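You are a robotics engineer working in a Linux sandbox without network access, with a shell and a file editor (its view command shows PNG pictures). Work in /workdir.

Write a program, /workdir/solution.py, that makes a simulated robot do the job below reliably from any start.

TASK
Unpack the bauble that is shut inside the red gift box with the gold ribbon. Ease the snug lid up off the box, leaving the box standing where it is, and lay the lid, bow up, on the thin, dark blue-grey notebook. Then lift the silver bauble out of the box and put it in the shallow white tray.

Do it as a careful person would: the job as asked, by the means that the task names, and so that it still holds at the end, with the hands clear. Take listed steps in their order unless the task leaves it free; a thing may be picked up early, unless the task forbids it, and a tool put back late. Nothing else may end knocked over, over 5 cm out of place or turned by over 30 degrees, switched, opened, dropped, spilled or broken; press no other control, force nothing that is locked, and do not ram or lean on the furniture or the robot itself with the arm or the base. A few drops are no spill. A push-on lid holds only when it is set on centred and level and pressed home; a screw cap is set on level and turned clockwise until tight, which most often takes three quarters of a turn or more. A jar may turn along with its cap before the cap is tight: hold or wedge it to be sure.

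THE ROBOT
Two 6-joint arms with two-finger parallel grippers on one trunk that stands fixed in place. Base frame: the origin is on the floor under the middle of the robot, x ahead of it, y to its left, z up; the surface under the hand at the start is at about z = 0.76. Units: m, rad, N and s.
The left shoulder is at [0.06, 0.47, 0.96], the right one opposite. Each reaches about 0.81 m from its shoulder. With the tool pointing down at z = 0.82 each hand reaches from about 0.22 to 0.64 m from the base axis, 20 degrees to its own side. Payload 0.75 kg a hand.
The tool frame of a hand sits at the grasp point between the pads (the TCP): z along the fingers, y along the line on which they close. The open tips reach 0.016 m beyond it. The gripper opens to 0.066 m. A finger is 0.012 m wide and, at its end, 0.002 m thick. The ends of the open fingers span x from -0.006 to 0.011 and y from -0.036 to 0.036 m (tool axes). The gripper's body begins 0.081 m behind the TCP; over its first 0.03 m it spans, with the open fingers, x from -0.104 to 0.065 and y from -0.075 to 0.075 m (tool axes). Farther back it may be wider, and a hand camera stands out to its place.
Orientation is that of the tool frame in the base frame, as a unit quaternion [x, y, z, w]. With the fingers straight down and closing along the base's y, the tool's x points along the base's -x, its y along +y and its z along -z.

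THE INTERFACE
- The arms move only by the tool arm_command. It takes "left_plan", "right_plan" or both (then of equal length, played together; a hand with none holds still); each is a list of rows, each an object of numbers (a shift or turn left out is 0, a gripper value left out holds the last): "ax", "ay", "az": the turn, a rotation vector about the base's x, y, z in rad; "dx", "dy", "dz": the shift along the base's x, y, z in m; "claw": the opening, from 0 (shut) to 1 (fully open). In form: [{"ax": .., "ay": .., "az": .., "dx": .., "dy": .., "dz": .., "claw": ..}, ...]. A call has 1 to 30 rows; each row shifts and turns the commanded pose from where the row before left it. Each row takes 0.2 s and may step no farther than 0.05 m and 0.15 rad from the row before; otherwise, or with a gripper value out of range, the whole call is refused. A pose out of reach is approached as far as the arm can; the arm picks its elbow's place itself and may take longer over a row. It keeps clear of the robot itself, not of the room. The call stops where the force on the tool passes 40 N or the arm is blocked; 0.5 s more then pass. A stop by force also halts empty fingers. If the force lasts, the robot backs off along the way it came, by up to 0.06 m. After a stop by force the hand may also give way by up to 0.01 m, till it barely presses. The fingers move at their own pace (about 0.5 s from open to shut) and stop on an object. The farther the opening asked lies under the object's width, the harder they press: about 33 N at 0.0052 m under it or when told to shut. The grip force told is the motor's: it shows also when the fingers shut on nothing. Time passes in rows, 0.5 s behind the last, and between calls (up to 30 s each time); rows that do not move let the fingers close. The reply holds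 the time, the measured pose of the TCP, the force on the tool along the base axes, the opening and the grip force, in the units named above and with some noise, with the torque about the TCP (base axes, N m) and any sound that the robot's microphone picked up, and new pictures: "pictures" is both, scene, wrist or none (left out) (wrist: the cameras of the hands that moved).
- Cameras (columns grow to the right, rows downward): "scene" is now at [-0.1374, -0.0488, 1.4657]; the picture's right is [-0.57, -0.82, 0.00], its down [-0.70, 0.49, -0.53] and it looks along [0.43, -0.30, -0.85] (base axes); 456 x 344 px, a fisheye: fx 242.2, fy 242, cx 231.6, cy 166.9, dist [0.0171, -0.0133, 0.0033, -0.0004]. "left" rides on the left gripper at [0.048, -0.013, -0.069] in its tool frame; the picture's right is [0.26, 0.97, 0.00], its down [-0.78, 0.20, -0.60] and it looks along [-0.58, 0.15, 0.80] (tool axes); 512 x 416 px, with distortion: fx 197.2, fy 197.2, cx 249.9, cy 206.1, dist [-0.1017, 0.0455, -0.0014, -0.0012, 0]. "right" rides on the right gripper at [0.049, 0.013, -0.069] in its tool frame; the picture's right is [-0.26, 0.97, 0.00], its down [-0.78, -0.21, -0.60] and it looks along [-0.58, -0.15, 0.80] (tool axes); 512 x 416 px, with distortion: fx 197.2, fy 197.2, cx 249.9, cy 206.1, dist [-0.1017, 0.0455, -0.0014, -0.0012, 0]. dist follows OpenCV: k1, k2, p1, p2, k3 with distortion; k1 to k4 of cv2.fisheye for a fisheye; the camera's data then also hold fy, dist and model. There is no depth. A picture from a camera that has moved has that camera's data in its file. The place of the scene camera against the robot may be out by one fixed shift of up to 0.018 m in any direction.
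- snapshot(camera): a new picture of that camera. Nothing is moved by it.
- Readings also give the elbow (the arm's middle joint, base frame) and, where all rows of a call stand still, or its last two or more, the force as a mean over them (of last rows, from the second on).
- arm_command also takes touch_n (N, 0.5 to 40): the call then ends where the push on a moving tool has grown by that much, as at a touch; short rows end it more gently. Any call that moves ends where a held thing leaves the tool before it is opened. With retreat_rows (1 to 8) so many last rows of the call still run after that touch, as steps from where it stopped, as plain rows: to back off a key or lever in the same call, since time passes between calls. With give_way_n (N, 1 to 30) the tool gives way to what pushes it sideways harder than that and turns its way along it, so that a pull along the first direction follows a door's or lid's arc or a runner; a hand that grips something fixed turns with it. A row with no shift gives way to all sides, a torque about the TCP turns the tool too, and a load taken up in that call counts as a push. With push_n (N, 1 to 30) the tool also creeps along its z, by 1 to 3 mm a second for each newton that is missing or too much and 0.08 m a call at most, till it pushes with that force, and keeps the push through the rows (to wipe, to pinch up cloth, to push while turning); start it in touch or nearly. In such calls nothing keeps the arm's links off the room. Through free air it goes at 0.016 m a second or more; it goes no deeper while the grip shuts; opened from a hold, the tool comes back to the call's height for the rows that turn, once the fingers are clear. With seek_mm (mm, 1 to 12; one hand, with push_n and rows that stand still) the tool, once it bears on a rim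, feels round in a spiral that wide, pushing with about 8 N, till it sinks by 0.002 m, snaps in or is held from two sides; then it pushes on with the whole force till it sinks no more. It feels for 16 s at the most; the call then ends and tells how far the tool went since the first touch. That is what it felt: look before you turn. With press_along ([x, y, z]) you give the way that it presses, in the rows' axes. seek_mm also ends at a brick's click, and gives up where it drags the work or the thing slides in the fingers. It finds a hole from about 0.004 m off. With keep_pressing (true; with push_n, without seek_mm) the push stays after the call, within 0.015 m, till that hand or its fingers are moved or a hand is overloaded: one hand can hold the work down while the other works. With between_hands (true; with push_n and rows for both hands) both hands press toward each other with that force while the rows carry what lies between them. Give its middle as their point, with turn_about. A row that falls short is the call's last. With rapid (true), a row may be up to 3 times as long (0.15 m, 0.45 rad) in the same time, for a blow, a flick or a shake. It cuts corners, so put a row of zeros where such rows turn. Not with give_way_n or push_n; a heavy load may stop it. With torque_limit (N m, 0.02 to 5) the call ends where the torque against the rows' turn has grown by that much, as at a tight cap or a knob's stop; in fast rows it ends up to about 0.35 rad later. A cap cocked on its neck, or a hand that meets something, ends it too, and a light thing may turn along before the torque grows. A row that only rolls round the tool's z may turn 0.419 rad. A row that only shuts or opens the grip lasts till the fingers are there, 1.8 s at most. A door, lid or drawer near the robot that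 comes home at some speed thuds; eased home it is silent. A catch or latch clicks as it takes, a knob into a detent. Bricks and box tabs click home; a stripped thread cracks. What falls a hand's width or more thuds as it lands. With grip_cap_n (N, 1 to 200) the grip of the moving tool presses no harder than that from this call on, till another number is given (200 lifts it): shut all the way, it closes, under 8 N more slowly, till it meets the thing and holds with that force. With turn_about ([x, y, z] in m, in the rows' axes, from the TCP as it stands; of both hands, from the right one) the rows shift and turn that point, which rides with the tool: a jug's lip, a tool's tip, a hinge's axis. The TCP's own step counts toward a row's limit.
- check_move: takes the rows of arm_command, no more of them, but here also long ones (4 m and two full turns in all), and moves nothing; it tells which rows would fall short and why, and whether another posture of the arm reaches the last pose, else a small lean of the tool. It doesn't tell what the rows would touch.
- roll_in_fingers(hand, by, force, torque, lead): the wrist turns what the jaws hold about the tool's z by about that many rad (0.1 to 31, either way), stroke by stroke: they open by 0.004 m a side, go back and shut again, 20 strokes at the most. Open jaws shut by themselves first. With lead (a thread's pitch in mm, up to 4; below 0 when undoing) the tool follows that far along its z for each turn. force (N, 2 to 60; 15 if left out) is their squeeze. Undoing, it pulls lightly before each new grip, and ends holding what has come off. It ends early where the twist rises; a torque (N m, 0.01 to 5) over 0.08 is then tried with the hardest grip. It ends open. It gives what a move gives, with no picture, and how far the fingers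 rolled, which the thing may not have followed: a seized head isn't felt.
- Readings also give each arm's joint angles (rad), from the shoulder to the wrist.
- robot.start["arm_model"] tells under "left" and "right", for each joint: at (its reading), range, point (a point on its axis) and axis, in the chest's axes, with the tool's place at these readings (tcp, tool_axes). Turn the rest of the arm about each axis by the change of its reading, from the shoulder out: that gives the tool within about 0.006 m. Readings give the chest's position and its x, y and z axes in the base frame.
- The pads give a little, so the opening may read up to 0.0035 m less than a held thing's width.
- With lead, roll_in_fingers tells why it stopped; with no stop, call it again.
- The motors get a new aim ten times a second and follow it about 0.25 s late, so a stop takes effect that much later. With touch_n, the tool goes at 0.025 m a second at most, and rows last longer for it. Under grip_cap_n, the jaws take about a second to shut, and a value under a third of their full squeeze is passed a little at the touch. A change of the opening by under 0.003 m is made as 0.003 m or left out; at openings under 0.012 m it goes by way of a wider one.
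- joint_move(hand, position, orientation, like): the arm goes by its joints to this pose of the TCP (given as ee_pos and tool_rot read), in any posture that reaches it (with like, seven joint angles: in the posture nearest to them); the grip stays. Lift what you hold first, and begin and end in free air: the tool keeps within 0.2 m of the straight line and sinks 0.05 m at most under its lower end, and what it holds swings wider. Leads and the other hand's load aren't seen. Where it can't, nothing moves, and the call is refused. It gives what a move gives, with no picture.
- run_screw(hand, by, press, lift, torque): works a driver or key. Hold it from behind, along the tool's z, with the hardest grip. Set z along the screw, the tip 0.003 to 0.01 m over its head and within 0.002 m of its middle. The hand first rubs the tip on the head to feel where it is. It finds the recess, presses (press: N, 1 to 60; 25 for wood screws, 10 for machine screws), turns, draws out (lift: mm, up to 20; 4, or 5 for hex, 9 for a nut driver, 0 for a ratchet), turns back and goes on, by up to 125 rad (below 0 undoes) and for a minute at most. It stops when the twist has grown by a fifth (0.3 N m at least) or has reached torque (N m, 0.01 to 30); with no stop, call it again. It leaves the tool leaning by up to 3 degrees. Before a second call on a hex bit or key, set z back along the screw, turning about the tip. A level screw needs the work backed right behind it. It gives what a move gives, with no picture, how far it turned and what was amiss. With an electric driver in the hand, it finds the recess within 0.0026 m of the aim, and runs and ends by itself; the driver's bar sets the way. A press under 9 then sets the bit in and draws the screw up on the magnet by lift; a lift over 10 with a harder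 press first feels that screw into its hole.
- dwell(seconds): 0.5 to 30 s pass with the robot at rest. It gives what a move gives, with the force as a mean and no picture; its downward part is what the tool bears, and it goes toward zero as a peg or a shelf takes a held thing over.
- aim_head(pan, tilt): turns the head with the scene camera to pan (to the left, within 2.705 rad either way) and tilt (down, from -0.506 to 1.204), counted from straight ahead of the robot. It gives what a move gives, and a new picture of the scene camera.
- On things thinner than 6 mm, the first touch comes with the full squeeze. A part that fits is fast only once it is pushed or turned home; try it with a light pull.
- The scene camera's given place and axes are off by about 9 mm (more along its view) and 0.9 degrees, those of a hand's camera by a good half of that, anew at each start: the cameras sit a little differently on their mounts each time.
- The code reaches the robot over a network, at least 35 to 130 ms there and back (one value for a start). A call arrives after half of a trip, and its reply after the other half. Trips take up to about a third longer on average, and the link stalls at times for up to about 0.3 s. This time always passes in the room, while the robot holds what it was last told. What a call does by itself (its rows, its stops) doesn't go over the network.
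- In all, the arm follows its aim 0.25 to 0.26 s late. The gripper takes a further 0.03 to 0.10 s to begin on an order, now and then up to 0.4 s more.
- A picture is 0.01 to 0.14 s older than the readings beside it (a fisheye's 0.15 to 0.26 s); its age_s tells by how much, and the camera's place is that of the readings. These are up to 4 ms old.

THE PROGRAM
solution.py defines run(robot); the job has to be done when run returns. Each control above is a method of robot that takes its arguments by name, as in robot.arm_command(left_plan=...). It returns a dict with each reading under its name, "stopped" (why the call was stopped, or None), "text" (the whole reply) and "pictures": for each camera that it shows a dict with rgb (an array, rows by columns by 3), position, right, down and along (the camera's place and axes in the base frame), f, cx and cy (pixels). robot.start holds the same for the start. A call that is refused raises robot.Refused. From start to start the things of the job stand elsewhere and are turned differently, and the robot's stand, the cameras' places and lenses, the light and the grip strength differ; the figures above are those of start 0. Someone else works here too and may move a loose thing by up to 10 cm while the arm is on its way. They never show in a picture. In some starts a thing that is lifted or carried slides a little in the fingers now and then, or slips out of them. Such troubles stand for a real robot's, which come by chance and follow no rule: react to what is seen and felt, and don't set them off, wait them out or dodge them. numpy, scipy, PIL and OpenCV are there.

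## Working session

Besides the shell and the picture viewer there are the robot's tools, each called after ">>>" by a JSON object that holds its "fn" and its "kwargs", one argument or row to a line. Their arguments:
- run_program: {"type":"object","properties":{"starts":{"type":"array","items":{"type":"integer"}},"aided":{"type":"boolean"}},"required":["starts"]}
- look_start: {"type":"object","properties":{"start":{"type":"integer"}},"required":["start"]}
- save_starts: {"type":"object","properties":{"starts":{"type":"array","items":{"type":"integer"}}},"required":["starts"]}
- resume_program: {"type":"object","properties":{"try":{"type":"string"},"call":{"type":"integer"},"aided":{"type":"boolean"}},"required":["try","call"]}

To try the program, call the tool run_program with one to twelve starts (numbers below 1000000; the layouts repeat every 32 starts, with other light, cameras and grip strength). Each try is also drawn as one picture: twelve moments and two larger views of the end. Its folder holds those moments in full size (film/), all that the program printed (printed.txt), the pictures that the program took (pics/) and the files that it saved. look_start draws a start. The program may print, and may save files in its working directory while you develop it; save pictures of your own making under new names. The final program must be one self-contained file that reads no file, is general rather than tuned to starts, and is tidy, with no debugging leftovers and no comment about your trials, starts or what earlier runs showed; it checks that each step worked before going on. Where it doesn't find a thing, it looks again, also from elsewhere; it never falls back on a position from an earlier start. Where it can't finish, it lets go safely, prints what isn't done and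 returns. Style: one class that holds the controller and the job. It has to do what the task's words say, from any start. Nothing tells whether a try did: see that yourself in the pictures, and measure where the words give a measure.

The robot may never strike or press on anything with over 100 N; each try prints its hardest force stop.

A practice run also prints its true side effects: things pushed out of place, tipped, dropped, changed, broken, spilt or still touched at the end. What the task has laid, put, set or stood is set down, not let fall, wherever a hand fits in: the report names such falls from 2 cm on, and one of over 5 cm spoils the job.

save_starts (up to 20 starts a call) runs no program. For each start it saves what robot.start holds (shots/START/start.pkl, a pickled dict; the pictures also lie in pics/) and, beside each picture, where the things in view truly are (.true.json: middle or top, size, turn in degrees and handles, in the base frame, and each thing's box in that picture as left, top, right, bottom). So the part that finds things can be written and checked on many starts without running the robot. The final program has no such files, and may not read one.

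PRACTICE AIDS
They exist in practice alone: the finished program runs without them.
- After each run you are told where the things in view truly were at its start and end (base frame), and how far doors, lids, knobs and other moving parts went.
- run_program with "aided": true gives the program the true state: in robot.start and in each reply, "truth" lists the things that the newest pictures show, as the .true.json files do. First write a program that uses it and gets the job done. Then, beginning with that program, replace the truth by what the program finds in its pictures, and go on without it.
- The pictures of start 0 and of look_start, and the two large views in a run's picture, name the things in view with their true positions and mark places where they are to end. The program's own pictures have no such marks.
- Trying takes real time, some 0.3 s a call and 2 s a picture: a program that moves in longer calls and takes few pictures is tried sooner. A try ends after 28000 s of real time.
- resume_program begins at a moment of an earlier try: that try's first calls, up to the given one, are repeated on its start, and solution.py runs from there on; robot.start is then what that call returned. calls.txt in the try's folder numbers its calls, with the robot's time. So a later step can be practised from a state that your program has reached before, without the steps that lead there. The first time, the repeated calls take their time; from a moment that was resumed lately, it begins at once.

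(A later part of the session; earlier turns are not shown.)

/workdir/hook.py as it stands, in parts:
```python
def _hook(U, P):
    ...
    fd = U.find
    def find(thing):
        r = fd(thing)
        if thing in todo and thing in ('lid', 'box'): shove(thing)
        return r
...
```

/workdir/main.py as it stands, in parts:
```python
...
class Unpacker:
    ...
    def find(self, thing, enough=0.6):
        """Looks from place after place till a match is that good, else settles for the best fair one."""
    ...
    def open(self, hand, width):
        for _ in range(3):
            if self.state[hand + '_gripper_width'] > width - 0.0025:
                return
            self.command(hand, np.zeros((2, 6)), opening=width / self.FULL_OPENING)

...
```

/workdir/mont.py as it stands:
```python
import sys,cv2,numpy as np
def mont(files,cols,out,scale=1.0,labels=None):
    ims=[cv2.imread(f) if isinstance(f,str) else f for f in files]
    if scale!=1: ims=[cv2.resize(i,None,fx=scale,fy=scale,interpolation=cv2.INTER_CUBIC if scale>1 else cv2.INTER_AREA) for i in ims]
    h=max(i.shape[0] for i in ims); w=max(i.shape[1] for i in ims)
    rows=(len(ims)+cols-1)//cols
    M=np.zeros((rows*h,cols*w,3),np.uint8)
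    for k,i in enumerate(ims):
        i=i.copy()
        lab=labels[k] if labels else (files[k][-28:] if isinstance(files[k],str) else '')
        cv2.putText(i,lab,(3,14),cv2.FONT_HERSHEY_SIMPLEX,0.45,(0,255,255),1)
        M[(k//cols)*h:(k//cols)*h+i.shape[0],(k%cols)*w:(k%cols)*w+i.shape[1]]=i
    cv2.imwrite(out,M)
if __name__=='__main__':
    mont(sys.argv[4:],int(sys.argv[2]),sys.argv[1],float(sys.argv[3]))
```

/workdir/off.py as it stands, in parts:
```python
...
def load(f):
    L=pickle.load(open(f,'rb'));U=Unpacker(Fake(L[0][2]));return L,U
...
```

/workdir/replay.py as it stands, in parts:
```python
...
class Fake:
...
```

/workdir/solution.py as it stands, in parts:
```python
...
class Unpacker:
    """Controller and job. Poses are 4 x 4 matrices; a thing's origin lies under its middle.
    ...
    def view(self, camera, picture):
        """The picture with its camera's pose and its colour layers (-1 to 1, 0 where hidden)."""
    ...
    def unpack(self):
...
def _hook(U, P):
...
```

```bash
cd /workdir && python - <<'E'
s=open('hook.py').read()
s=s.replace("def find(thing):\n        r = fd(thing)","def find(thing, *a):\n        r = fd(thing, *a)")
open('hook.py','w').write(s)
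E
(cat main.py dev.py hook.py; echo "_FAULTS=['left','right'];_RANGE=(0.1,0.5)") > solution.py && python -c "import solution" && cp main.py main_v3.py && cat notes.py stat1.py stat2.py
```

```text
import sys,pickle,numpy as np
d=f'runs/{sys.argv[1]}/';L=pickle.load(open(d+'log.pkl','rb'));N=pickle.load(open(d+'notes.pkl','rb'))
a,b=(int(sys.argv[2]),int(sys.argv[3])) if len(sys.argv)>3 else (0,9999)
for i,n,args,r in N:
    if a<=i<=b: print(i,n,*args,r[:150])
import sys,glob,pickle,re,numpy as np
for d in sorted(sum([glob.glob(f'runs/{a}*') for a in sys.argv[1:]],[])):
    try: L=pickle.load(open(d+'/log.pkl','rb'));N=pickle.load(open(d+'/notes.pkl','rb'))
    except Exception as e: print(d,e);continue
    sc=lambda n,a=None:[float(r.rstrip(')').split(',')[-1]) for i,m,args,r in N if m==n and (a is None or a in args)]
    def tr(name):
        return np.array([t['centre']+[t['yaw'],t['tilt']] for n,k,o in L for t in o.get('truth',[]) if t['name']==name and 'centre' in t])
    b=tr('gift box')
    s=d[5:]+f" cal{min(sc('calibrate') or [0]) if 0 else ''}"
    fl=sc('fit_lid');fb=sc('fit_box');fa=sc('fit_bauble')
    s+=' lid '+' '.join(f'{v*100:.0f}' for v in fl)+' |box '+' '.join(f'{v*100:.0f}' for v in sc('scan','box'))+' / '+' '.join(f'{v*100:.0f}' for v in fb)+' |ball '+' '.join(f'{v*100:.0f}' for v in fa)
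    if len(b): s+=f" |boxmove {np.abs(b[:,:2]-b[0,:2]).max()*1000:.0f} z{(b[:,2].max()-b[0,2])*1000:.0f} yaw{np.abs(b[:,3]-b[0,3]).max():.0f} tilt{b[:,4].max():.0f}"
    mv=[(i,a[0]) for i,m,a,r in N if m=='has_moved' and r=='True']
    st=[i for i,(n,k,o) in enumerate(L) if o.get('stopped')]
    print(s,mv or '',st or '')
import sys,glob,pickle,numpy as np
rows=[]
for d in sorted(sum([glob.glob(f'runs/{a}*') for a in sys.argv[1:]],[])):
    L=pickle.load(open(d+'/log.pkl','rb'))
    s=d[5:]
    for h in ('left','right'):
        R=[(np.linalg.norm(o[h+'_contact_force']),o[h+'_joint angles'][3],i,o[h+'_ee_pos'][2],o[h+'_joint angles'][6]) for i,(n,k,o) in enumerate(L) if n=='arm_command' and h+'_plan' in k and i>4]
        rows+=R
        m=max(R);e=min(R,key=lambda r:r[1])
        s+=f' | {h[0]} Fmax {m[0]:.0f} (elb {m[1]:.2f} z{m[3]:.2f}) elbmin {e[1]:.2f} z{e[3]:.2f} roll {min(r[4] for r in R):.1f}..{max(r[4] for r in R):.1f}'
    print(s)
R=np.array(rows)
for a,b in zip([0,.3,.4,.5,.6,.7,.8,1,1.3],[.3,.4,.5,.6,.7,.8,1,1.3,3]):
    f=R[(R[:,1]>=a)&(R[:,1]<b),0]
    if len(f): print(a,b,len(f),np.percentile(f,[50,90,100]).round(0))
```

>>> {"fn": "run_program", "kwargs": {
  "starts": [66,68,70,73,74,75],
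  "aided": true
}}

```text
start 66: the program ran to its end; ended at 286 s after 179 calls; force stops 0; side effects: bauble was dropped, not set down; bauble was let fall 13 cm into its place; picture: runs/019_start66/film.png
truly, at the start (base frame, m): box lid middle [0.41, -0.07, 0.857], turned -90.0 degrees; notebook middle [0.321, 0.17, 0.766], turned 118.0 degrees; weighing tray top [0.345, -0.394, 0.764], turned 180.0 degrees; gift box middle [0.41, -0.07, 0.808], turned -90.0 degrees; weighing tray middle [0.345, -0.394, 0.77], turned 180.0 degrees; wooden oval middle [0.55, -0.31, 0.761], turned -80.0 degrees
truly, at the end (base frame, m): box lid middle [0.325, 0.162, 0.798], turned -156.0 degrees; notebook middle [0.321, 0.17, 0.766], turned 118.0 degrees; bauble middle [0.378, -0.228, 0.79], turned -91.0 degrees; weighing tray top [0.345, -0.394, 0.764], turned 180.0 degrees; weighing tray middle [0.345, -0.394, 0.77], turned 180.0 degrees; wooden umbrella middle [0.591, -0.441, 0.761], turned -82.0 degrees; wooden oval middle [0.55, -0.31, 0.761], turned -80.0 degrees; wooden oval middle [0.605, -0.305, 0.761], turned -40.0 degrees
slip left f=0.30 call 35
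slip right f=0.49 call 150
Not done, as the right hand cannot reach the bauble: the bauble is not in the tray.

start 68: the program ran to its end; ended at 217 s after 146 calls; force stops 0; side effects: bauble was dropped, not set down; bauble was let fall 13 cm into its place; picture: runs/019_start68/film.png
truly, at the start (base frame, m): box lid middle [0.315, -0.07, 0.857], turned -90.0 degrees; notebook middle [0.345, 0.234, 0.766], turned -11.0 degrees; weighing tray top [0.342, -0.437, 0.764], turned -91.0 degrees; wooden oval middle [0.455, -0.31, 0.761], turned -80.0 degrees; gift box middle [0.315, -0.07, 0.808], turned -90.0 degrees; weighing tray middle [0.342, -0.437, 0.77], turned -91.0 degrees; wooden oval middle [0.51, -0.305, 0.761], turned -40.0 degrees; wooden umbrella middle [0.496, -0.441, 0.761], turned -82.0 degrees; wooden raindrop middle [0.615, -0.35, 0.761], turned -50.0 degrees; wooden raindrop middle [0.625, -0.42, 0.761], turned -15.0 degrees; wooden raindrop middle [0.62, -0.49, 0.761], turned 10.0 degrees
truly, at the end (base frame, m): box lid middle [0.341, 0.236, 0.798], turned -103.0 degrees; notebook middle [0.345, 0.234, 0.766], turned -11.0 degrees; bauble middle [0.332, -0.203, 0.79], turned -92.0 degrees; weighing tray top [0.342, -0.437, 0.764], turned -91.0 degrees; weighing tray middle [0.342, -0.437, 0.77], turned -91.0 degrees; wooden umbrella middle [0.496, -0.441, 0.761], turned -82.0 degrees; wooden oval middle [0.455, -0.31, 0.761], turned -80.0 degrees; wooden oval middle [0.51, -0.305, 0.761], turned -40.0 degrees; sanding block middle [0.485, -0.68, 0.775], turned -20.0 degrees; wooden raindrop middle [0.625, -0.42, 0.761], turned -15.0 degrees; wooden raindrop middle [0.62, -0.49, 0.761], turned 10.0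 degrees; wooden raindrop middle [0.615, -0.35, 0.761], turned -50.0 degrees; wooden raindrop middle [0.635, -0.58, 0.761], turned -28.0 degrees
slip left f=0.44 call 35
slip right f=0.38 call 100
Not done, as the bauble could not be moved: the bauble is not in the tray.

start 70: the program ran to its end; ended at 52 s after 39 calls; force stops 0; side effects: gift box lid was dropped, not set down; box lid was let fall 12 cm into its place; picture: runs/019_start70/film.png
truly, at the start (base frame, m): box lid middle [0.316, -0.07, 0.857], turned -90.0 degrees; notebook middle [0.322, 0.193, 0.766], turned 135.0 degrees; weighing tray top [0.332, -0.287, 0.764], turned 79.0 degrees; gift box middle [0.316, -0.07, 0.808], turned -90.0 degrees; weighing tray middle [0.332, -0.287, 0.77], turned 79.0 degrees; wooden oval middle [0.456, -0.31, 0.761], turned -80.0 degrees; wooden oval middle [0.511, -0.305, 0.761], turned -40.0 degrees
truly, at the end (base frame, m): box lid middle [0.395, 0.143, 0.798], turned 68.0 degrees; notebook middle [0.322, 0.193, 0.766], turned 135.0 degrees; bauble middle [0.316, -0.069, 0.794], turned -91.0 degrees; weighing tray top [0.332, -0.287, 0.764], turned 79.0 degrees; weighing tray middle [0.332, -0.287, 0.77], turned 79.0 degrees; wooden umbrella middle [0.497, -0.441, 0.761], turned -82.0 degrees; wooden oval middle [0.456, -0.31, 0.761], turned -80.0 degrees; wooden oval middle [0.511, -0.305, 0.761], turned -40.0 degrees; sanding block middle [0.486, -0.68, 0.775], turned -20.0 degrees; wooden raindrop middle [0.621, -0.49, 0.761], turned 10.0 degrees; wooden raindrop middle [0.626, -0.42, 0.761], turned -15.0 degrees; wooden raindrop middle [0.616, -0.35, 0.761], turned -50.0 degrees; wooden raindrop middle [0.636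, -0.58, 0.761], turned -28.0 degrees
slip left f=0.31 call 35
Not done, as the left hand cannot reach the lid: the lid is not on the notebook and the bauble is not in the tray.

start 73: the program ran to its end; ended at 217 s after 169 calls; force stops 0; side effects: none; picture: runs/019_start73/film.png
truly, at the start (base frame, m): box lid middle [0.351, -0.17, 0.857], turned -90.0 degrees; notebook middle [0.324, 0.16, 0.766], turned -81.0 degrees; weighing tray top [0.308, -0.393, 0.764], turned 87.0 degrees; weighing tray middle [0.308, -0.393, 0.77], turned 87.0 degrees; gift box middle [0.351, -0.17, 0.808], turned -90.0 degrees; wooden oval middle [0.491, -0.41, 0.761], turned -80.0 degrees; wooden oval middle [0.546, -0.405, 0.761], turned -40.0 degrees; wooden umbrella middle [0.532, -0.541, 0.761], turned -82.0 degrees; wooden raindrop middle [0.651, -0.45, 0.761], turned -50.0 degrees
truly, at the end (base frame, m): box lid middle [0.329, 0.16, 0.798], turned -83.0 degrees; notebook middle [0.324, 0.16, 0.766], turned -81.0 degrees; bauble middle [1.043, -0.561, 0.79], turned -130.0 degrees; weighing tray top [0.308, -0.393, 0.764], turned 87.0 degrees; weighing tray middle [0.308, -0.393, 0.77], turned 87.0 degrees; wooden oval middle [0.491, -0.41, 0.761], turned -80.0 degrees; wooden oval middle [0.546, -0.405, 0.761], turned -40.0 degrees; wooden umbrella middle [0.532, -0.541, 0.761], turned -82.0 degrees; gift box middle [0.351, -0.169, 0.808], turned -92.0 degrees; art brush middle [0.61, 0.545, 0.765], turned 2.0 degrees; wooden raindrop middle [0.651, -0.45, 0.761], turned -50.0 degrees; wooden raindrop middle [0.661, -0.52, 0.761], turned -15.0 degrees
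slip left f=0.48 call 35
slip right f=0.28 call 100
Not done, as the box could not be made out from above: the bauble is not in the tray.

start 74: the program ran to its end; ended at 225 s after 171 calls; force stops 0; side effects: none; picture: runs/019_start74/film.png
truly, at the start (base frame, m): box lid middle [0.38, -0.077, 0.857], turned -90.0 degrees; notebook middle [0.35, 0.177, 0.766], turned 46.0 degrees; weighing tray top [0.354, -0.283, 0.764], turned -110.0 degrees; gift box middle [0.38, -0.077, 0.808], turned -90.0 degrees; weighing tray middle [0.354, -0.283, 0.77], turned -110.0 degrees; wooden oval middle [0.52, -0.317, 0.761], turned -80.0 degrees
truly, at the end (base frame, m): box lid middle [0.353, 0.173, 0.798], turned -135.0 degrees; notebook middle [0.35, 0.177, 0.766], turned 46.0 degrees; bauble middle [0.344, -0.297, 0.794], turned 126.0 degrees; weighing tray top [0.351, -0.287, 0.764], turned -110.0 degrees; weighing tray middle [0.351, -0.287, 0.77], turned -110.0 degrees; wooden umbrella middle [0.561, -0.448, 0.761], turned -82.0 degrees; wooden oval middle [0.52, -0.317, 0.761], turned -80.0 degrees; wooden oval middle [0.575, -0.312, 0.761], turned -40.0 degrees; art brush middle [0.61, 0.545, 0.765], turned 2.0 degrees; sanding block middle [0.55, -0.687, 0.775], turned -20.0 degrees; gift box middle [0.377, -0.077, 0.808], turned -94.0 degrees
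slip left f=0.40 call 34
slip right f=0.34 call 119
Done: the lid lies on the notebook and the bauble in the tray.

start 75: the program ran to its end; ended at 78 s after 54 calls; force stops 0; side effects: gift box lid was dropped, not set down; box lid was let fall 7 cm into its place; picture: runs/019_start75/film.png
truly, at the start (base frame, m): box lid middle [0.38, -0.072, 0.857], turned -90.0 degrees; notebook middle [0.373, 0.156, 0.766], turned 103.0 degrees; weighing tray top [0.354, -0.333, 0.764], turned 27.0 degrees; gift box middle [0.38, -0.072, 0.808], turned -90.0 degrees; weighing tray middle [0.354, -0.333, 0.77], turned 27.0 degrees; wooden oval middle [0.52, -0.312, 0.761], turned -80.0 degrees; wooden oval middle [0.575, -0.307, 0.761], turned -40.0 degrees
truly, at the end (base frame, m): box lid middle [0.375, 0.016, 0.835], turned -78.0 degrees; notebook middle [0.373, 0.156, 0.766], turned 103.0 degrees; bauble middle [0.38, -0.07, 0.794], turned -92.0 degrees; weighing tray top [0.354, -0.333, 0.764], turned 27.0 degrees; weighing tray middle [0.354, -0.333, 0.77], turned 27.0 degrees; wooden umbrella middle [0.561, -0.443, 0.761], turned -82.0 degrees; wooden oval middle [0.52, -0.312, 0.761], turned -80.0 degrees; wooden oval middle [0.575, -0.307, 0.761], turned -40.0 degrees; sanding block middle [0.55, -0.682, 0.775], turned -20.0 degrees; art brush middle [0.61, 0.595, 0.765], turned 2.0 degrees
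slip left f=0.34 call 35
Not done, as the left hand cannot reach the lid: the lid is not on the notebook and the bauble is not in the tray.
```

```bash
cd /workdir && for s in 70 75; do echo == $s; python notes.py 019_start$s 33 70; done; echo == 66; python notes.py 019_start66 148 200; cat o8.py
```

```text
== 70
35 carry left False
35 lay_lid False
39 scan lid (<485 130 766 h-23 t0.0>,0.272)
39 scan lid (<432 150 831 h-82 t0.0>,0.327)
39 scan lid (<420 143 857 h83 t0.0>,0.301)
39 scan lid (<422 125 810 h66 t45.8>,0.439)
39 scan lid (<445 118 810 h-25 t45.8>,0.640)
39 scan lid (<448 140 810 h98 t45.8>,0.782)
39 scan lid (<450 150 810 h77 t45.8>,0.653)
39 scan lid (<445 173 810 h81 t45.8>,0.602)
39 scan lid (<428 188 810 h-27 t45.8>,0.676)
39 scan lid (<422 192 810 h57 t45.8>,0.717)
39 scan lid (<402 192 810 h-34 t45.8>,0.528)
39 scan lid (<382 167 810 h-26 t45.8>,0.332)
39 scan lid (<385 150 810 h-18 t45.8>,0.344)
39 scan lid (<398 150 810 h-8 t45.8>,0.333)
39 scan lid (<388 103 810 h27 t45.8>,0.373)
39 find lid None
== 75
35 carry left False
35 lay_lid False
39 scan lid (<395 -62 766 h4 t0.0>,0.289)
39 scan lid (<175 -685 831 h-98 t0.0>,0.000)
39 scan lid (<175 -685 857 h-98 t0.0>,0.000)
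39 scan lid (<388 -48 810 h8 t45.8>,0.270)
39 scan lid (<398 -50 810 h-3 t45.8>,0.305)
39 scan lid (<435 -35 810 h-21 t45.8>,0.170)
39 scan lid (<432 -28 810 h-96 t45.8>,0.120)
39 scan lid (<428 30 810 h21 t45.8>,0.222)
39 scan lid (<422 28 810 h36 t45.8>,0.266)
39 scan lid (<382 5 810 h33 t45.8>,0.195)
39 scan lid (<175 -685 810 h-89 t45.8>,0.000)
39 scan lid (<175 -685 810 h-90 t45.8>,0.000)
39 scan lid (<385 -60 810 h1 t45.8>,0.174)
39 scan lid (<380 -62 810 h8 t45.8>,0.192)
39 scan lid (<372 -58 810 h14 t45.8>,0.206)
42 scan lid (<395 -65 766 h4 t0.0>,0.303)
42 scan lid (<175 -685 831 h-98 t0.0>,0.000)
42 scan lid (<175 -685 857 h-98 t0.0>,0.000)
42 scan lid (<388 -48 810 h8 t45.8>,0.324)
42 scan lid (<398 -50 810 h2 t45.8>,0.356)
42 scan lid (<432 -30 810 h76 t45.8>,0.254)
42 scan lid (<432 5 810 h-90 t45.8>,0.184)
42 scan lid (<425 32 810 h21 t45.8>,0.308)
42 scan lid (<420 28 810 h37 t45.8>,0.343)
42 scan lid (<380 5 810 h28 t45.8>,0.249)
42 scan lid (<380 8 810 h14 t45.8>,0.186)
42 scan lid (<175 -685 810 h-90 t45.8>,0.000)
42 scan lid (<388 20 810 h12 t45.8>,0.257)
42 scan lid (<380 -62 810 h8 t45.8>,0.211)
42 scan lid (<375 -55 810 h18 t45.8>,0.248)
45 scan lid (<398 -62 766 h6 t0.0>,0.285)
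45 scan lid (<175 -685 831 h-98 t0.0>,0.000)
45 scan lid (<600 -685 857 h-30 t0.0>,0.000)
45 scan lid (<390 -50 810 h8 t45.8>,0.217)
45 scan lid (<400 -52 810 h-8 t45.8>,0.256)
45 scan lid (<418 -55 810 h-20 t45.8>,0.102)
45 scan lid (<435 -30 810 h-93 t45.8>,0.070)
45 scan lid (<432 22 810 h24 t45.8>,0.156)
45 scan lid (<422 20 810 h35 t45.8>,0.212)
45 scan lid (<385 2 810 h31 t45.8>,0.136)
45 scan lid (<175 -685 810 h-89 t45.8>,0.000)
45 scan lid (<175 -685 810 h-90 t45.8>,0.000)
45 scan lid (<390 -62 810 h-0 t45.8>,0.167)
45 scan lid (<385 -62 810 h8 t45.8>,0.201)
45 scan lid (<380 -58 810 h16 t45.8>,0.176)
48 scan lid (<392 -62 766 h4 t0.0>,0.322)
48 scan lid (<392 -57 831 h-0 t0.0>,0.138)
48 scan lid (<175 -685 857 h-98 t0.0>,0.000)
48 scan lid (<385 -48 810 h11 t45.8>,0.297)
48 scan lid (<395 -50 810 h-3 t45.8>,0.330)
48 scan lid (<430 -35 810 h-20 t45.8>,0.176)
48 scan lid (<428 -28 810 h-96 t45.8>,0.162)
48 scan lid (<428 17 810 h-78 t45.8>,0.213)
48 scan lid (<418 25 810 h35 t45.8>,0.296)
48 scan lid (<385 8 810 h28 t45.8>,0.249)
48 scan lid (<375 5 810 h14 t45.8>,0.158)
48 scan lid (<175 -685 810 h-90 t45.8>,0.000)
48 scan lid (<382 -60 810 h1 t45.8>,0.234)
48 scan lid (<372 -60 810 h6 t45.8>,0.231)
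48 scan lid (<370 -55 810 h14 t45.8>,0.238)
51 scan lid (<462 -102 766 h74 t0.0>,0.294)
51 scan lid (<440 -73 831 h66 t0.0>,0.283)
51 scan lid (<372 -88 857 h9 t0.0>,0.464)
51 scan lid (<370 -78 810 h44 t45.8>,0.673)
51 scan lid (<370 -82 810 h-18 t45.8>,0.649)
51 scan lid (<382 -80 810 h-8 t45.8>,0.519)
51 scan lid (<440 -90 810 h-88 t45.8>,0.381)
51 scan lid (<448 -60 810 h-79 t45.8>,0.416)
51 scan lid (<358 -23 810 h-84 t45.8>,0.440)
51 scan lid (<355 -20 810 h14 t45.8>,0.576)
51 scan lid (<360 -20 810 h-3 t45.8>,0.508)
51 scan lid (<348 -23 810 h-72 t45.8>,0.368)
51 scan lid (<292 -100 810 h-74 t45.8>,0.514)
51 scan lid (<295 -85 810 h-41 t45.8>,0.388)
51 scan lid (<355 -82 810 h-76 t45.8>,0.537)
54 scan lid (<402 75 766 h-0 t0.0>,0.431)
54 scan lid (<378 68 831 h8 t0.0>,0.290)
54 scan lid (<372 57 857 h6 t0.0>,0.170)
54 scan lid (<400 75 810 h-0 t45.8>,0.382)
54 scan lid (<452 98 810 h31 t45.8>,0.183)
54 scan lid (<612 -440 810 h-58 t45.8>,0.000)
54 scan lid (<602 -368 810 h12 t45.8>,0.000)
54 scan lid (<642 -505 810 h-79 t45.8>,0.000)
54 scan lid (<595 -368 810 h20 t45.8>,0.000)
54 scan lid (<402 120 810 h6 t45.8>,0.145)
54 scan lid (<600 -508 810 h-1 t45.8>,0.000)
54 scan lid (<345 55 810 h-81 t45.8>,0.000)
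54 scan lid (<355 70 810 h4 t45.8>,0.324)
54 scan lid (<380 80 810 h-11 t45.8>,0.347)
54 scan lid (<400 78 810 h1 t45.8>,0.343)
54 find lid None
== 66
150 carry right False
150 put_bauble False
153 scan tray (<342 -390 760 h-0 t0.0>,0.803)
153 find tray None
154 changed_spot <347 -43 760 h-0 t0.0>
154 choose right bauble (<328 -34 966 h155 t20.0>,<335 -37 910 h155 t12.0>,<345 -42 796 h155 t12.0>)
157 fit_bauble ([0.267, -0.073, 0.797],0.147)
157 fit_bauble ([0.358, -0.117, 0.787],0.157)
157 fit_bauble ([0.42, -0.069, 0.792],0.202)
157 fit_bauble ([0.261, -0.029, 0.788],0.184)
157 fit_bauble ([0.316, -0.055, 0.784],0.178)
157 fit_bauble ([0.401, -0.055, 0.793],0.220)
157 fit_bauble ([0.269, 0.048, 0.797],0.222)
157 fit_bauble ([0.368, 0.021, 0.797],0.214)
157 fit_bauble ([0.41, 0.037, 0.783],0.185)
157 spot_bauble ([0.269, 0.048, 0.797],0.222)
157 bauble_near None
157 choose right bauble (<386 -71 970 h178 t20.0>,<394 -71 914 h178 t12.0>,<406 -71 800 h178 t12.0>)
159 scan box (<402 -79 760 h178 t0.0>,0.553)
159 has_moved box False
160 scan box (<407 -76 760 h-92 t0.0>,0.863)
160 fit_box (<409 -77 758 h-92 t1.3>,0.825)
160 sight right box <406 -74 758 h-92 t0.0>
161 fit_bauble ([0.423, -0.059, 0.798],0.281)
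161 choose right bauble (<403 -59 974 h178 t20.0>,<410 -59 919 h178 t12.0>,<422 -59 805 h178 t12.0>)
161 bauble_in_box ((<403 -59 974 h178 t20.0>,<410 -59 919 h178 t12.0>,<422 -59 805 h178 t12.0>),[0.423, -0.059, 0.798])
163 fit_bauble ([0.428, -0.061, 0.801],0.306)
165 fit_bauble ([0.435, -0.053, 0.793],0.284)
167 fit_bauble ([0.447, -0.045, 0.789],0.176)
167 take_bauble False
171 scan tray (<342 -392 760 h2 t0.0>,0.805)
171 find tray None
172 changed_spot None
172 bauble_near None
172 choose right bauble (<405 -94 970 h-92 t20.0>,<405 -87 914 h-92 t12.0>,<406 -75 800 h-92 t12.0>)
174 scan box (<401 -66 760 h178 t0.0>,0.746)
174 has_moved box False
175 scan box (<406 -64 760 h-92 t0.0>,0.833)
175 fit_box (<406 -62 753 h-92 t0.8>,0.938)
175 sight right box <403 -62 753 h-92 t0.0>
176 fit_bauble ([0.406, -0.05, 0.795],0.254)
176 bauble_in_box None
176 choose right bauble (<326 -396 966 h-131 t20.0>,<331 -390 910 h-131 t12.0>,<339 -381 796 h-131 t12.0>)
178 fit_bauble ([0.26, -0.429, 0.797],0.176)
178 fit_bauble ([0.319, -0.418, 0.797],0.105)
178 fit_bauble ([0.407, -0.417, 0.792],0.183)
178 fit_bauble ([0.281, -0.371, 0.796],0.208)
178 fit_bauble ([0.316, -0.362, 0.795],0.098)
178 fit_bauble ([0.41, -0.374, 0.783],0.210)
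178 fit_bauble ([0.257, -0.287, 0.789],0.136)
178 fit_bauble ([0.334, -0.303, 0.787],0.219)
178 fit_bauble ([0.416, -0.311, 0.797],0.174)
178 spot_bauble ([0.334, -0.303, 0.787],0.219)
178 bauble_near None
import sys,pickle,cv2,numpy as np
ims=[]
for a in sys.argv[1:]:
    d,i=a.split(':');L=pickle.load(open(f'runs/{d}/log.pkl','rb'));i=int(i)
    while not L[i][2].get('pictures') or L[i][0]!='snapshot': i+=1
    (c,p),=L[i][2]['pictures'].items();im=np.ascontiguousarray(p['rgb']).astype(np.uint8)
    if c=='scene': im=im[130:300,120:350]
    im=cv2.resize(im,(420,320),interpolation=cv2.INTER_CUBIC);cv2.putText(im,f'{d[-2:]}:{i}',(5,20),0,.6,(255,255,0),1);ims.append(im)
    print(a,i,[(t['name'],np.round(t['centre'],3).tolist(),t['yaw'],t['tilt']) for t in L[i][2].get('truth',[]) if 'centre' in t and t['name'] in('box lid','bauble')])
while len(ims)%3: ims.append(ims[0]*0)
cv2.imwrite('v/m.png',np.vstack([np.hstack(ims[i:i+3]) for i in range(0,len(ims),3)])[...,::-1])
```

```bash
cd /workdir && echo == 68; python notes.py 019_start68 98 200; echo == 73; python notes.py 019_start73 98 130
```

```text
== 68
100 carry right False
100 put_bauble False
103 scan tray (<342 -428 760 h-88 t0.0>,0.817)
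103 find tray None
104 changed_spot None
104 bauble_near None
104 choose right bauble (<334 -65 970 h-2 t20.0>,<326 -65 914 h-2 t12.0>,<315 -65 800 h-2 t12.0>)
106 scan box (<313 -65 760 h178 t0.0>,0.774)
106 has_moved box False
107 scan box (<316 -67 760 h-96 t0.0>,0.764)
107 fit_box (<313 -68 753 h-97 t0.3>,0.900)
107 sight right box <313 -67 753 h-97 t0.0>
108 fit_bauble ([0.294, -0.053, 0.794],0.255)
108 bauble_in_box None
108 choose right bauble (<354 -447 966 h-55 t20.0>,<350 -441 910 h-55 t12.0>,<343 -431 796 h-55 t12.0>)
110 fit_bauble ([0.25, -0.474, 0.784],0.263)
110 fit_bauble ([0.364, -0.509, 0.795],0.209)
110 fit_bauble ([0.423, -0.505, 0.785],0.287)
110 fit_bauble ([0.258, -0.423, 0.792],0.194)
110 fit_bauble ([0.37, -0.449, 0.788],0.137)
110 fit_bauble ([0.433, -0.396, 0.793],0.153)
110 fit_bauble ([0.258, -0.357, 0.782],0.189)
110 fit_bauble ([0.374, -0.366, 0.785],0.214)
110 fit_bauble ([0.374, -0.366, 0.784],0.214)
110 spot_bauble ([0.423, -0.505, 0.785],0.287)
110 bauble_near None
110 choose right bauble (<433 -85 966 h-60 t20.0>,<430 -78 910 h-60 t12.0>,<424 -68 796 h-60 t12.0>)
112 fit_bauble ([0.345, -0.114, 0.797],0.187)
112 fit_bauble ([0.411, -0.14, 0.785],0.169)
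112 fit_bauble ([0.472, -0.1, 0.784],0.136)
112 fit_bauble ([0.329, -0.038, 0.782],0.302)
112 fit_bauble ([0.441, -0.06, 0.797],0.190)
112 fit_bauble ([0.472, -0.1, 0.784],0.136)
112 fit_bauble ([0.329, -0.038, 0.782],0.301)
112 fit_bauble ([0.439, -0.035, 0.781],0.170)
112 fit_bauble ([0.456, -0.007, 0.783],0.151)
112 spot_bauble ([0.329, -0.038, 0.782],0.302)
112 bauble_near None
114 scan tray (<342 -430 760 h-88 t0.0>,0.817)
114 find tray None
115 changed_spot None
115 bauble_near None
115 choose right bauble (<334 -68 970 h-2 t20.0>,<326 -68 914 h-2 t12.0>,<315 -67 800 h-2 t12.0>)
117 scan box (<313 -67 760 h178 t0.0>,0.772)
117 has_moved box False
118 scan box (<316 -67 760 h-96 t0.0>,0.763)
118 fit_box (<312 -69 753 h-96 t0.5>,0.787)
118 sight right box <313 -67 753 h-96 t0.0>
119 fit_bauble ([0.295, -0.054, 0.794],0.276)
119 bauble_in_box None
119 choose right bauble (<354 -447 966 h-55 t20.0>,<350 -440 910 h-55 t12.0>,<343 -431 796 h-55 t12.0>)
121 fit_bauble ([0.249, -0.471, 0.782],0.249)
121 fit_bauble ([0.362, -0.499, 0.796],0.197)
121 fit_bauble ([0.422, -0.502, 0.79],0.286)
121 fit_bauble ([0.249, -0.425, 0.782],0.219)
121 fit_bauble ([0.368, -0.422, 0.796],0.133)
121 fit_bauble ([0.37, -0.424, 0.784],0.125)
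121 fit_bauble ([0.259, -0.354, 0.785],0.175)
121 fit_bauble ([0.375, -0.361, 0.787],0.199)
121 fit_bauble ([0.375, -0.361, 0.787],0.200)
121 spot_bauble ([0.422, -0.502, 0.79],0.286)
121 bauble_near None
121 choose right bauble (<434 -85 966 h-60 t20.0>,<430 -78 910 h-60 t12.0>,<424 -68 796 h-60 t12.0>)
123 fit_bauble ([0.344, -0.117, 0.782],0.182)
123 fit_bauble ([0.42, -0.142, 0.797],0.141)
123 fit_bauble ([0.455, -0.117, 0.792],0.130)
123 fit_bauble ([0.331, -0.04, 0.782],0.307)
123 fit_bauble ([0.434, -0.056, 0.793],0.209)
123 fit_bauble ([0.449, -0.056, 0.797],0.137)
123 fit_bauble ([0.331, -0.04, 0.782],0.307)
123 fit_bauble ([0.444, -0.04, 0.796],0.188)
123 fit_bauble ([0.451, -0.002, 0.791],0.142)
123 spot_bauble ([0.331, -0.04, 0.782],0.307)
123 bauble_near None
125 scan tray (<342 -430 760 h-88 t0.0>,0.815)
125 find tray None
126 changed_spot None
126 bauble_near None
126 choose right bauble (<334 -68 970 h-2 t20.0>,<326 -67 914 h-2 t12.0>,<315 -67 800 h-2 t12.0>)
128 scan box (<313 -67 760 h178 t0.0>,0.772)
128 has_moved box False
129 scan box (<313 -70 760 h-96 t0.0>,0.769)
129 fit_box (<312 -69 753 h-96 t0.3>,0.775)
129 sight right box <313 -68 753 h-96 t0.0>
130 fit_bauble ([0.293, -0.056, 0.786],0.264)
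130 bauble_in_box None
130 choose right bauble (<354 -448 966 h-55 t20.0>,<350 -442 910 h-55 t12.0>,<343 -432 796 h-55 t12.0>)
132 fit_bauble ([0.251, -0.472, 0.784],0.252)
132 fit_bauble ([0.309, -0.493, 0.785],0.213)
132 fit_bauble ([0.421, -0.503, 0.792],0.283)
132 fit_bauble ([0.25, -0.426, 0.783],0.205)
132 fit_bauble ([0.369, -0.451, 0.781],0.137)
132 fit_bauble ([0.371, -0.445, 0.794],0.127)
132 fit_bauble ([0.26, -0.357, 0.787],0.183)
132 fit_bauble ([0.373, -0.365, 0.795],0.202)
132 fit_bauble ([0.373, -0.365, 0.796],0.202)
132 spot_bauble ([0.421, -0.503, 0.792],0.283)
132 bauble_near None
132 choose right bauble (<433 -86 966 h-60 t20.0>,<430 -79 910 h-60 t12.0>,<424 -69 796 h-60 t12.0>)
134 fit_bauble ([0.346, -0.115, 0.788],0.177)
134 fit_bauble ([0.416, -0.142, 0.797],0.121)
134 fit_bauble ([0.513, -0.151, 0.789],0.127)
134 fit_bauble ([0.331, -0.061, 0.797],0.288)
134 fit_bauble ([0.432, -0.057, 0.79],0.177)
134 fit_bauble ([0.449, -0.038, 0.797],0.104)
134 fit_bauble ([0.336, -0.041, 0.797],0.265)
134 fit_bauble ([0.444, 0.002, 0.788],0.187)
134 fit_bauble ([0.454, -0.008, 0.782],0.151)
134 spot_bauble ([0.331, -0.061, 0.797],0.288)
134 bauble_near None
136 scan tray (<342 -432 760 h-88 t0.0>,0.817)
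136 find tray None
137 changed_spot None
137 bauble_near None
137 choose right bauble (<334 -69 970 h-2 t20.0>,<326 -68 914 h-2 t12.0>,<315 -68 800 h-2 t12.0>)
139 scan box (<313 -68 760 h178 t0.0>,0.773)
139 has_moved box False
140 scan box (<316 -68 760 h-96 t0.0>,0.774)
140 fit_box (<313 -70 752 h-97 t1.1>,0.800)
140 sight right box <313 -66 752 h-97 t0.0>
141 fit_bauble ([0.296, -0.051, 0.794],0.253)
141 bauble_in_box None
141 choose right bauble (<354 -447 966 h-55 t20.0>,<350 -441 910 h-55 t12.0>,<343 -431 796 h-55 t12.0>)
143 fit_bauble ([0.248, -0.47, 0.782],0.232)
143 fit_bauble ([0.363, -0.488, 0.797],0.201)
143 fit_bauble ([0.422, -0.501, 0.787],0.264)
143 fit_bauble ([0.252, -0.422, 0.783],0.224)
143 fit_bauble ([0.366, -0.453, 0.789],0.142)
143 fit_bauble ([0.427, -0.439, 0.781],0.134)
143 fit_bauble ([0.316, -0.356, 0.792],0.175)
143 fit_bauble ([0.373, -0.358, 0.782],0.195)
143 fit_bauble ([0.373, -0.36, 0.787],0.195)
143 spot_bauble ([0.422, -0.501, 0.787],0.264)
143 bauble_near None
143 choose right bauble (<433 -83 966 h-60 t20.0>,<429 -77 910 h-60 t12.0>,<424 -67 796 h-60 t12.0>)
145 fit_bauble ([0.345, -0.113, 0.794],0.170)
145 fit_bauble ([0.45, -0.108, 0.797],0.139)
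145 fit_bauble ([0.45, -0.108, 0.797],0.139)
145 fit_bauble ([0.334, -0.05, 0.797],0.283)
145 fit_bauble ([0.431, -0.054, 0.794],0.197)
145 fit_bauble ([0.449, -0.099, 0.786],0.127)
145 fit_bauble ([0.335, -0.039, 0.797],0.277)
145 fit_bauble ([0.438, -0.033, 0.781],0.186)
145 fit_bauble ([0.449, -0.0, 0.794],0.146)
145 spot_bauble ([0.334, -0.05, 0.797],0.283)
145 bauble_near None
== 73
100 carry right False
100 put_bauble False
103 scan tray (<305 -385 760 h86 t0.0>,0.824)
103 find tray None
104 changed_spot None
104 bauble_near None
104 choose right bauble (<374 -167 970 h-4 t20.0>,<366 -166 914 h-4 t12.0>,<355 -165 800 h-4 t12.0>)
106 scan box (<353 -165 760 h178 t0.0>,0.708)
106 has_moved box False
107 scan box (<353 -165 760 h-96 t0.0>,0.838)
107 fit_box (<327 -169 770 h-95 t18.4>,0.550)
107 sight right box None
109 scan box (<352 -165 760 h-94 t0.0>,0.717)
109 find box None
109 choose right bauble (<373 -166 970 h-4 t20.0>,<365 -166 914 h-4 t12.0>,<354 -165 800 h-4 t12.0>)
111 scan box (<352 -165 760 h178 t0.0>,0.711)
111 has_moved box False
112 scan box (<352 -165 760 h-96 t0.0>,0.840)
112 fit_box (<327 -170 769 h-95 t18.1>,0.600)
112 sight right box None
114 scan box (<352 -165 760 h-94 t0.0>,0.716)
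114 find box None
114 choose right bauble (<373 -166 970 h-4 t20.0>,<365 -166 914 h-4 t12.0>,<354 -165 800 h-4 t12.0>)
116 scan box (<352 -165 760 h178 t0.0>,0.712)
116 has_moved box False
117 scan box (<352 -168 760 h-96 t0.0>,0.839)
117 fit_box (<327 -172 770 h-96 t18.4>,0.588)
117 sight right box None
119 scan box (<352 -165 760 h-94 t0.0>,0.716)
119 find box None
119 choose right bauble (<373 -166 970 h-4 t20.0>,<365 -166 914 h-4 t12.0>,<354 -165 800 h-4 t12.0>)
121 scan box (<352 -165 760 h178 t0.0>,0.712)
121 has_moved box False
122 scan box (<352 -165 760 h-96 t0.0>,0.840)
122 fit_box (<351 -167 752 h-95 t0.4>,0.825)
122 sight right box <353 -167 752 h-95 t0.0>
123 fit_bauble ([0.33, -0.154, 0.793],0.299)
123 choose right bauble (<350 -156 970 h-5 t20.0>,<343 -156 914 h-5 t12.0>,<331 -155 800 h-5 t12.0>)
123 bauble_in_box ((<350 -156 970 h-5 t20.0>,<343 -156 914 h-5 t12.0>,<331 -155 800 h-5 t12.0>),[0.33, -0.154, 0.793])
125 fit_bauble ([0.315, -0.142, 0.79],0.248)
125 take_bauble False
128 scan tray (<305 -388 760 h86 t0.0>,0.825)
128 find tray None
129 changed_spot None
129 bauble_near None
129 choose right bauble (<373 -168 970 h-4 t20.0>,<366 -168 914 h-4 t12.0>,<354 -167 800 h-4 t12.0>)
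```

```bash
cd /workdir && python o8.py 019_start70:39 019_start75:39 019_start75:51 019_start66:154 019_start68:104 019_start73:107 019_start73:108 019_start66:161 019_start68:108
```

```text
019_start70:39 39 [('box lid', [0.395, 0.143, 0.798], 68.0, 180), ('bauble', [0.316, -0.069, 0.794], -91.0, 0)]
019_start75:39 39 [('box lid', [0.375, 0.016, 0.835], -78.0, 68), ('bauble', [0.38, -0.07, 0.794], -92.0, 2)]
019_start75:51 53 [('box lid', [0.375, 0.016, 0.835], -78.0, 68), ('bauble', [0.38, -0.07, 0.794], -92.0, 2)]
019_start66:154 154 [('box lid', [0.325, 0.162, 0.798], -156.0, 0), ('bauble', [0.378, -0.228, 0.79], -91.0, 6)]
019_start68:104 104 [('box lid', [0.341, 0.236, 0.798], -103.0, 0), ('bauble', [0.332, -0.203, 0.79], -92.0, 6)]
019_start73:107 107 [('box lid', [0.329, 0.16, 0.798], -83.0, 0), ('bauble', [1.043, -0.561, 0.79], -130.0, 46)]
019_start73:108 109 [('box lid', [0.329, 0.16, 0.798], -83.0, 0), ('bauble', [1.043, -0.561, 0.79], -130.0, 46)]
019_start66:161 161 [('box lid', [0.325, 0.162, 0.798], -156.0, 0), ('bauble', [0.378, -0.228, 0.79], -91.0, 6)]
019_start68:108 108 [('box lid', [0.341, 0.236, 0.798], -103.0, 0), ('bauble', [0.332, -0.203, 0.79], -92.0, 6)]
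```

View /workdir/v/m.png

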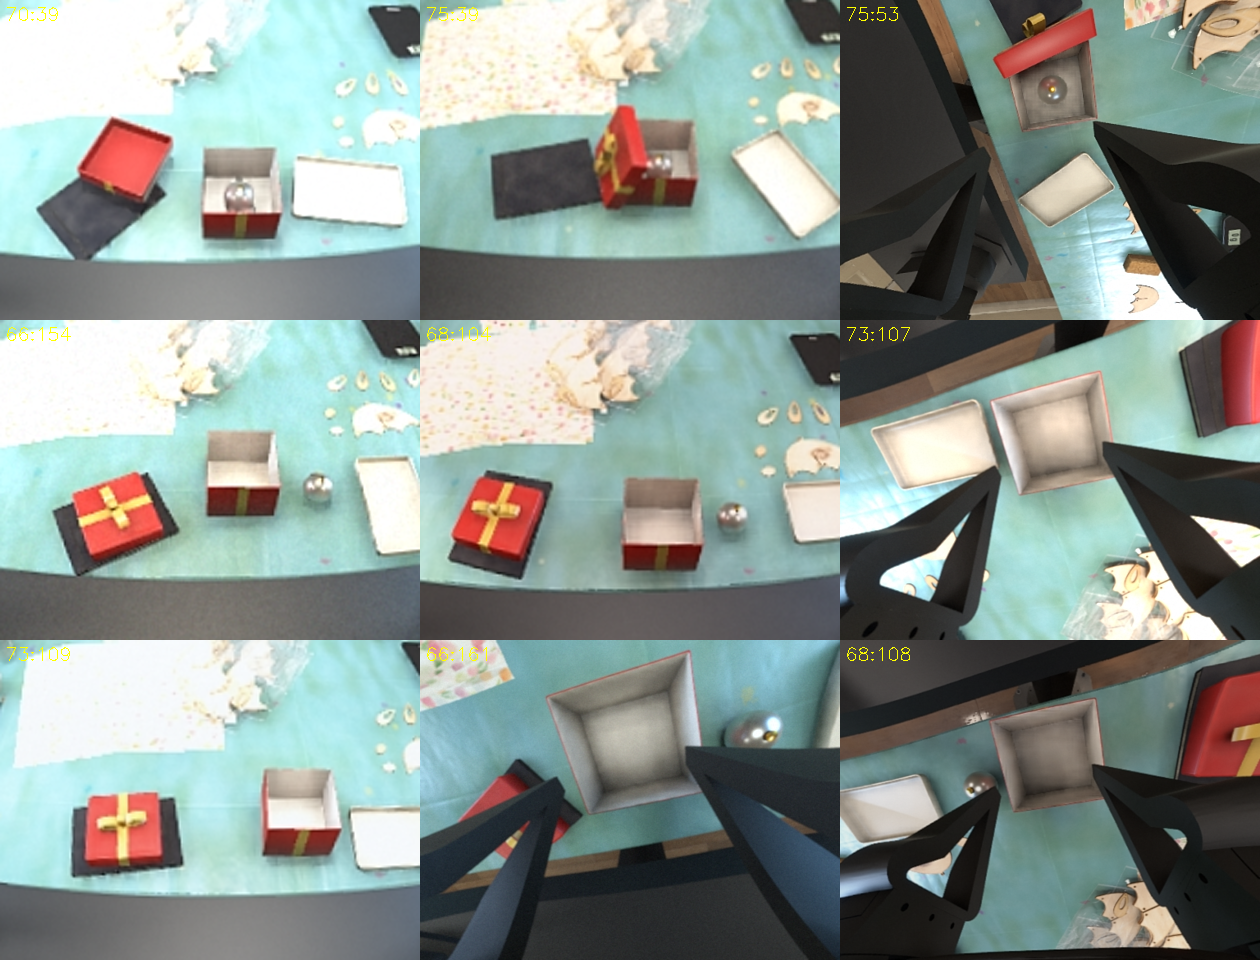

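```bash
cd /workdir && cat replay.py off.py
```

```text
import sys,glob,pickle,os,importlib.util,numpy as np
class Fake:
    class Refused(Exception): pass
    def __init__(s,L): s.L=L;s.i=0;s.start=L[0][2]
    def __getattr__(s,n):
        def f(**k):
            s.i+=1;assert s.L[s.i][0]==n,(s.i,n,s.L[s.i][0]);return s.L[s.i][2]
        return f
def capture(d):
    sp=importlib.util.spec_from_file_location('sol',d+'/solution.py');m=importlib.util.module_from_spec(sp);sp.loader.exec_module(m)
    L=pickle.load(open(d+'/log.pkl','rb'));R=Fake(L);U=m.Unpacker(R);C=[]
    for n in ('fit_bauble','fit_lid','fit_box'):
        def w(g,n):
            def f(view,*a):
                r=g(view,*a);C.append(dict(n=n,i=R.i,pose=view['pose'],a=a,r=r,state={k:v for k,v in U.state.items() if k not in('pictures','text')},mount=dict(U.mount),lean=dict(U.lean),places=dict(U.places)));return r
            return f
        setattr(U,n,w(getattr(U,n),n))
    U.unpack();pickle.dump(C,open(d+'/cap.pkl','wb'))
def views(d,U0):
    L=pickle.load(open(d+'/log.pkl','rb'));U=U0(Fake(L))
    for c in pickle.load(open(d+'/cap.pkl','rb')):
        U.state,U.mount,U.lean,U.places=c['state'],c['mount'],c['lean'],c['places']
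        (cam,p),=L[c['i']][2]['pictures'].items()
        yield U,c,(lambda:U.view(cam,p)),L
if __name__=='__main__':
    for d in sorted(sum([glob.glob(f'runs/{a}*') for a in sys.argv[1:]],[])):
        if not os.path.exists(d+'/cap.pkl'): capture(d)
import pickle,glob,numpy as np,cv2,time,importlib,sys
import main
from main import Unpacker,Rotation
from mont import mont
np.set_printoptions(precision=0,suppress=True,linewidth=200)
class Fake:
    def __init__(s,o): s.start=o
def load(f):
    L=pickle.load(open(f,'rb'));U=Unpacker(Fake(L[0][2]));return L,U
NAMES={'lid':'box lid','box':'gift box','notebook':'notebook','tray':'weighing tray','bauble':'bauble'}
def truth(U,L,i,thing):
    for j in range(i,-1,-1):
        for t in L[j][2].get('truth',[]):
            if t['name']==NAMES[thing] and 'centre' in t:
                p=np.array(t['centre'],float)
                if thing!='bauble': p[2]-=t['size'][2]/2
                return U.frame(p,(0,0,np.radians(t['yaw'])))
def err(U,a,b,mod=180):
    return np.r_[(a[:3,3]-b[:3,3])*1000,(np.degrees(U.heading(a)-U.heading(b))+mod/2)%mod-mod/2]
```

```bash
cd /workdir && cat > p1.py <<'E'
import sys,pickle,importlib.util,numpy as np,cv2
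from replay import Fake
def go(d,cb):
    sp=importlib.util.spec_from_file_location('sol',d+'/solution.py');m=importlib.util.module_from_spec(sp);sp.loader.exec_module(m)
    L=pickle.load(open(d+'/log.pkl','rb'));R=Fake(L);R.log=[];U=m.Unpacker(R)
    if hasattr(m,'_hook'): m._hook(U,R)
    cb(U,R)
    try: U.unpack()
    except StopIteration: pass
ims=[]
def cb(U,R):
    g=U.match
    def f(view,thing,*a):
        r=g(view,thing,*a)
        if thing=='bauble':
            print(r[0][:3,3],r[1]);c=lambda im:cv2.resize(im[130:300,120:350],(460,340),interpolation=0)
            ims.append(np.hstack([c(view['rgb']),c(np.dstack([(view['new']*view['seen']+1)*127]*3)),c(np.dstack([view['seen']*255]*3))]));raise StopIteration
        return r
    U.match=f
if __name__=='__main__':
    for s in (66,68): go(f'runs/019_start{s}',cb)
    cv2.imwrite('v/m.png',np.vstack(ims)[...,::-1])
E
python p1.py
```

```text
slip left f=0.30 call 0
slip right f=0.49 call 0
[ 0.34674553 -0.0426571   0.76      ] 0.41829168796539307
slip left f=0.44 call 0
slip right f=0.38 call 0
[ 0.33586913 -0.21810769  0.76      ] 0.35508599877357483[ WARN:0@47.124] global loadsave.cpp:1063 imwrite_ Unsupported depth image for selected encoder is fallbacked to CV_8U.
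```

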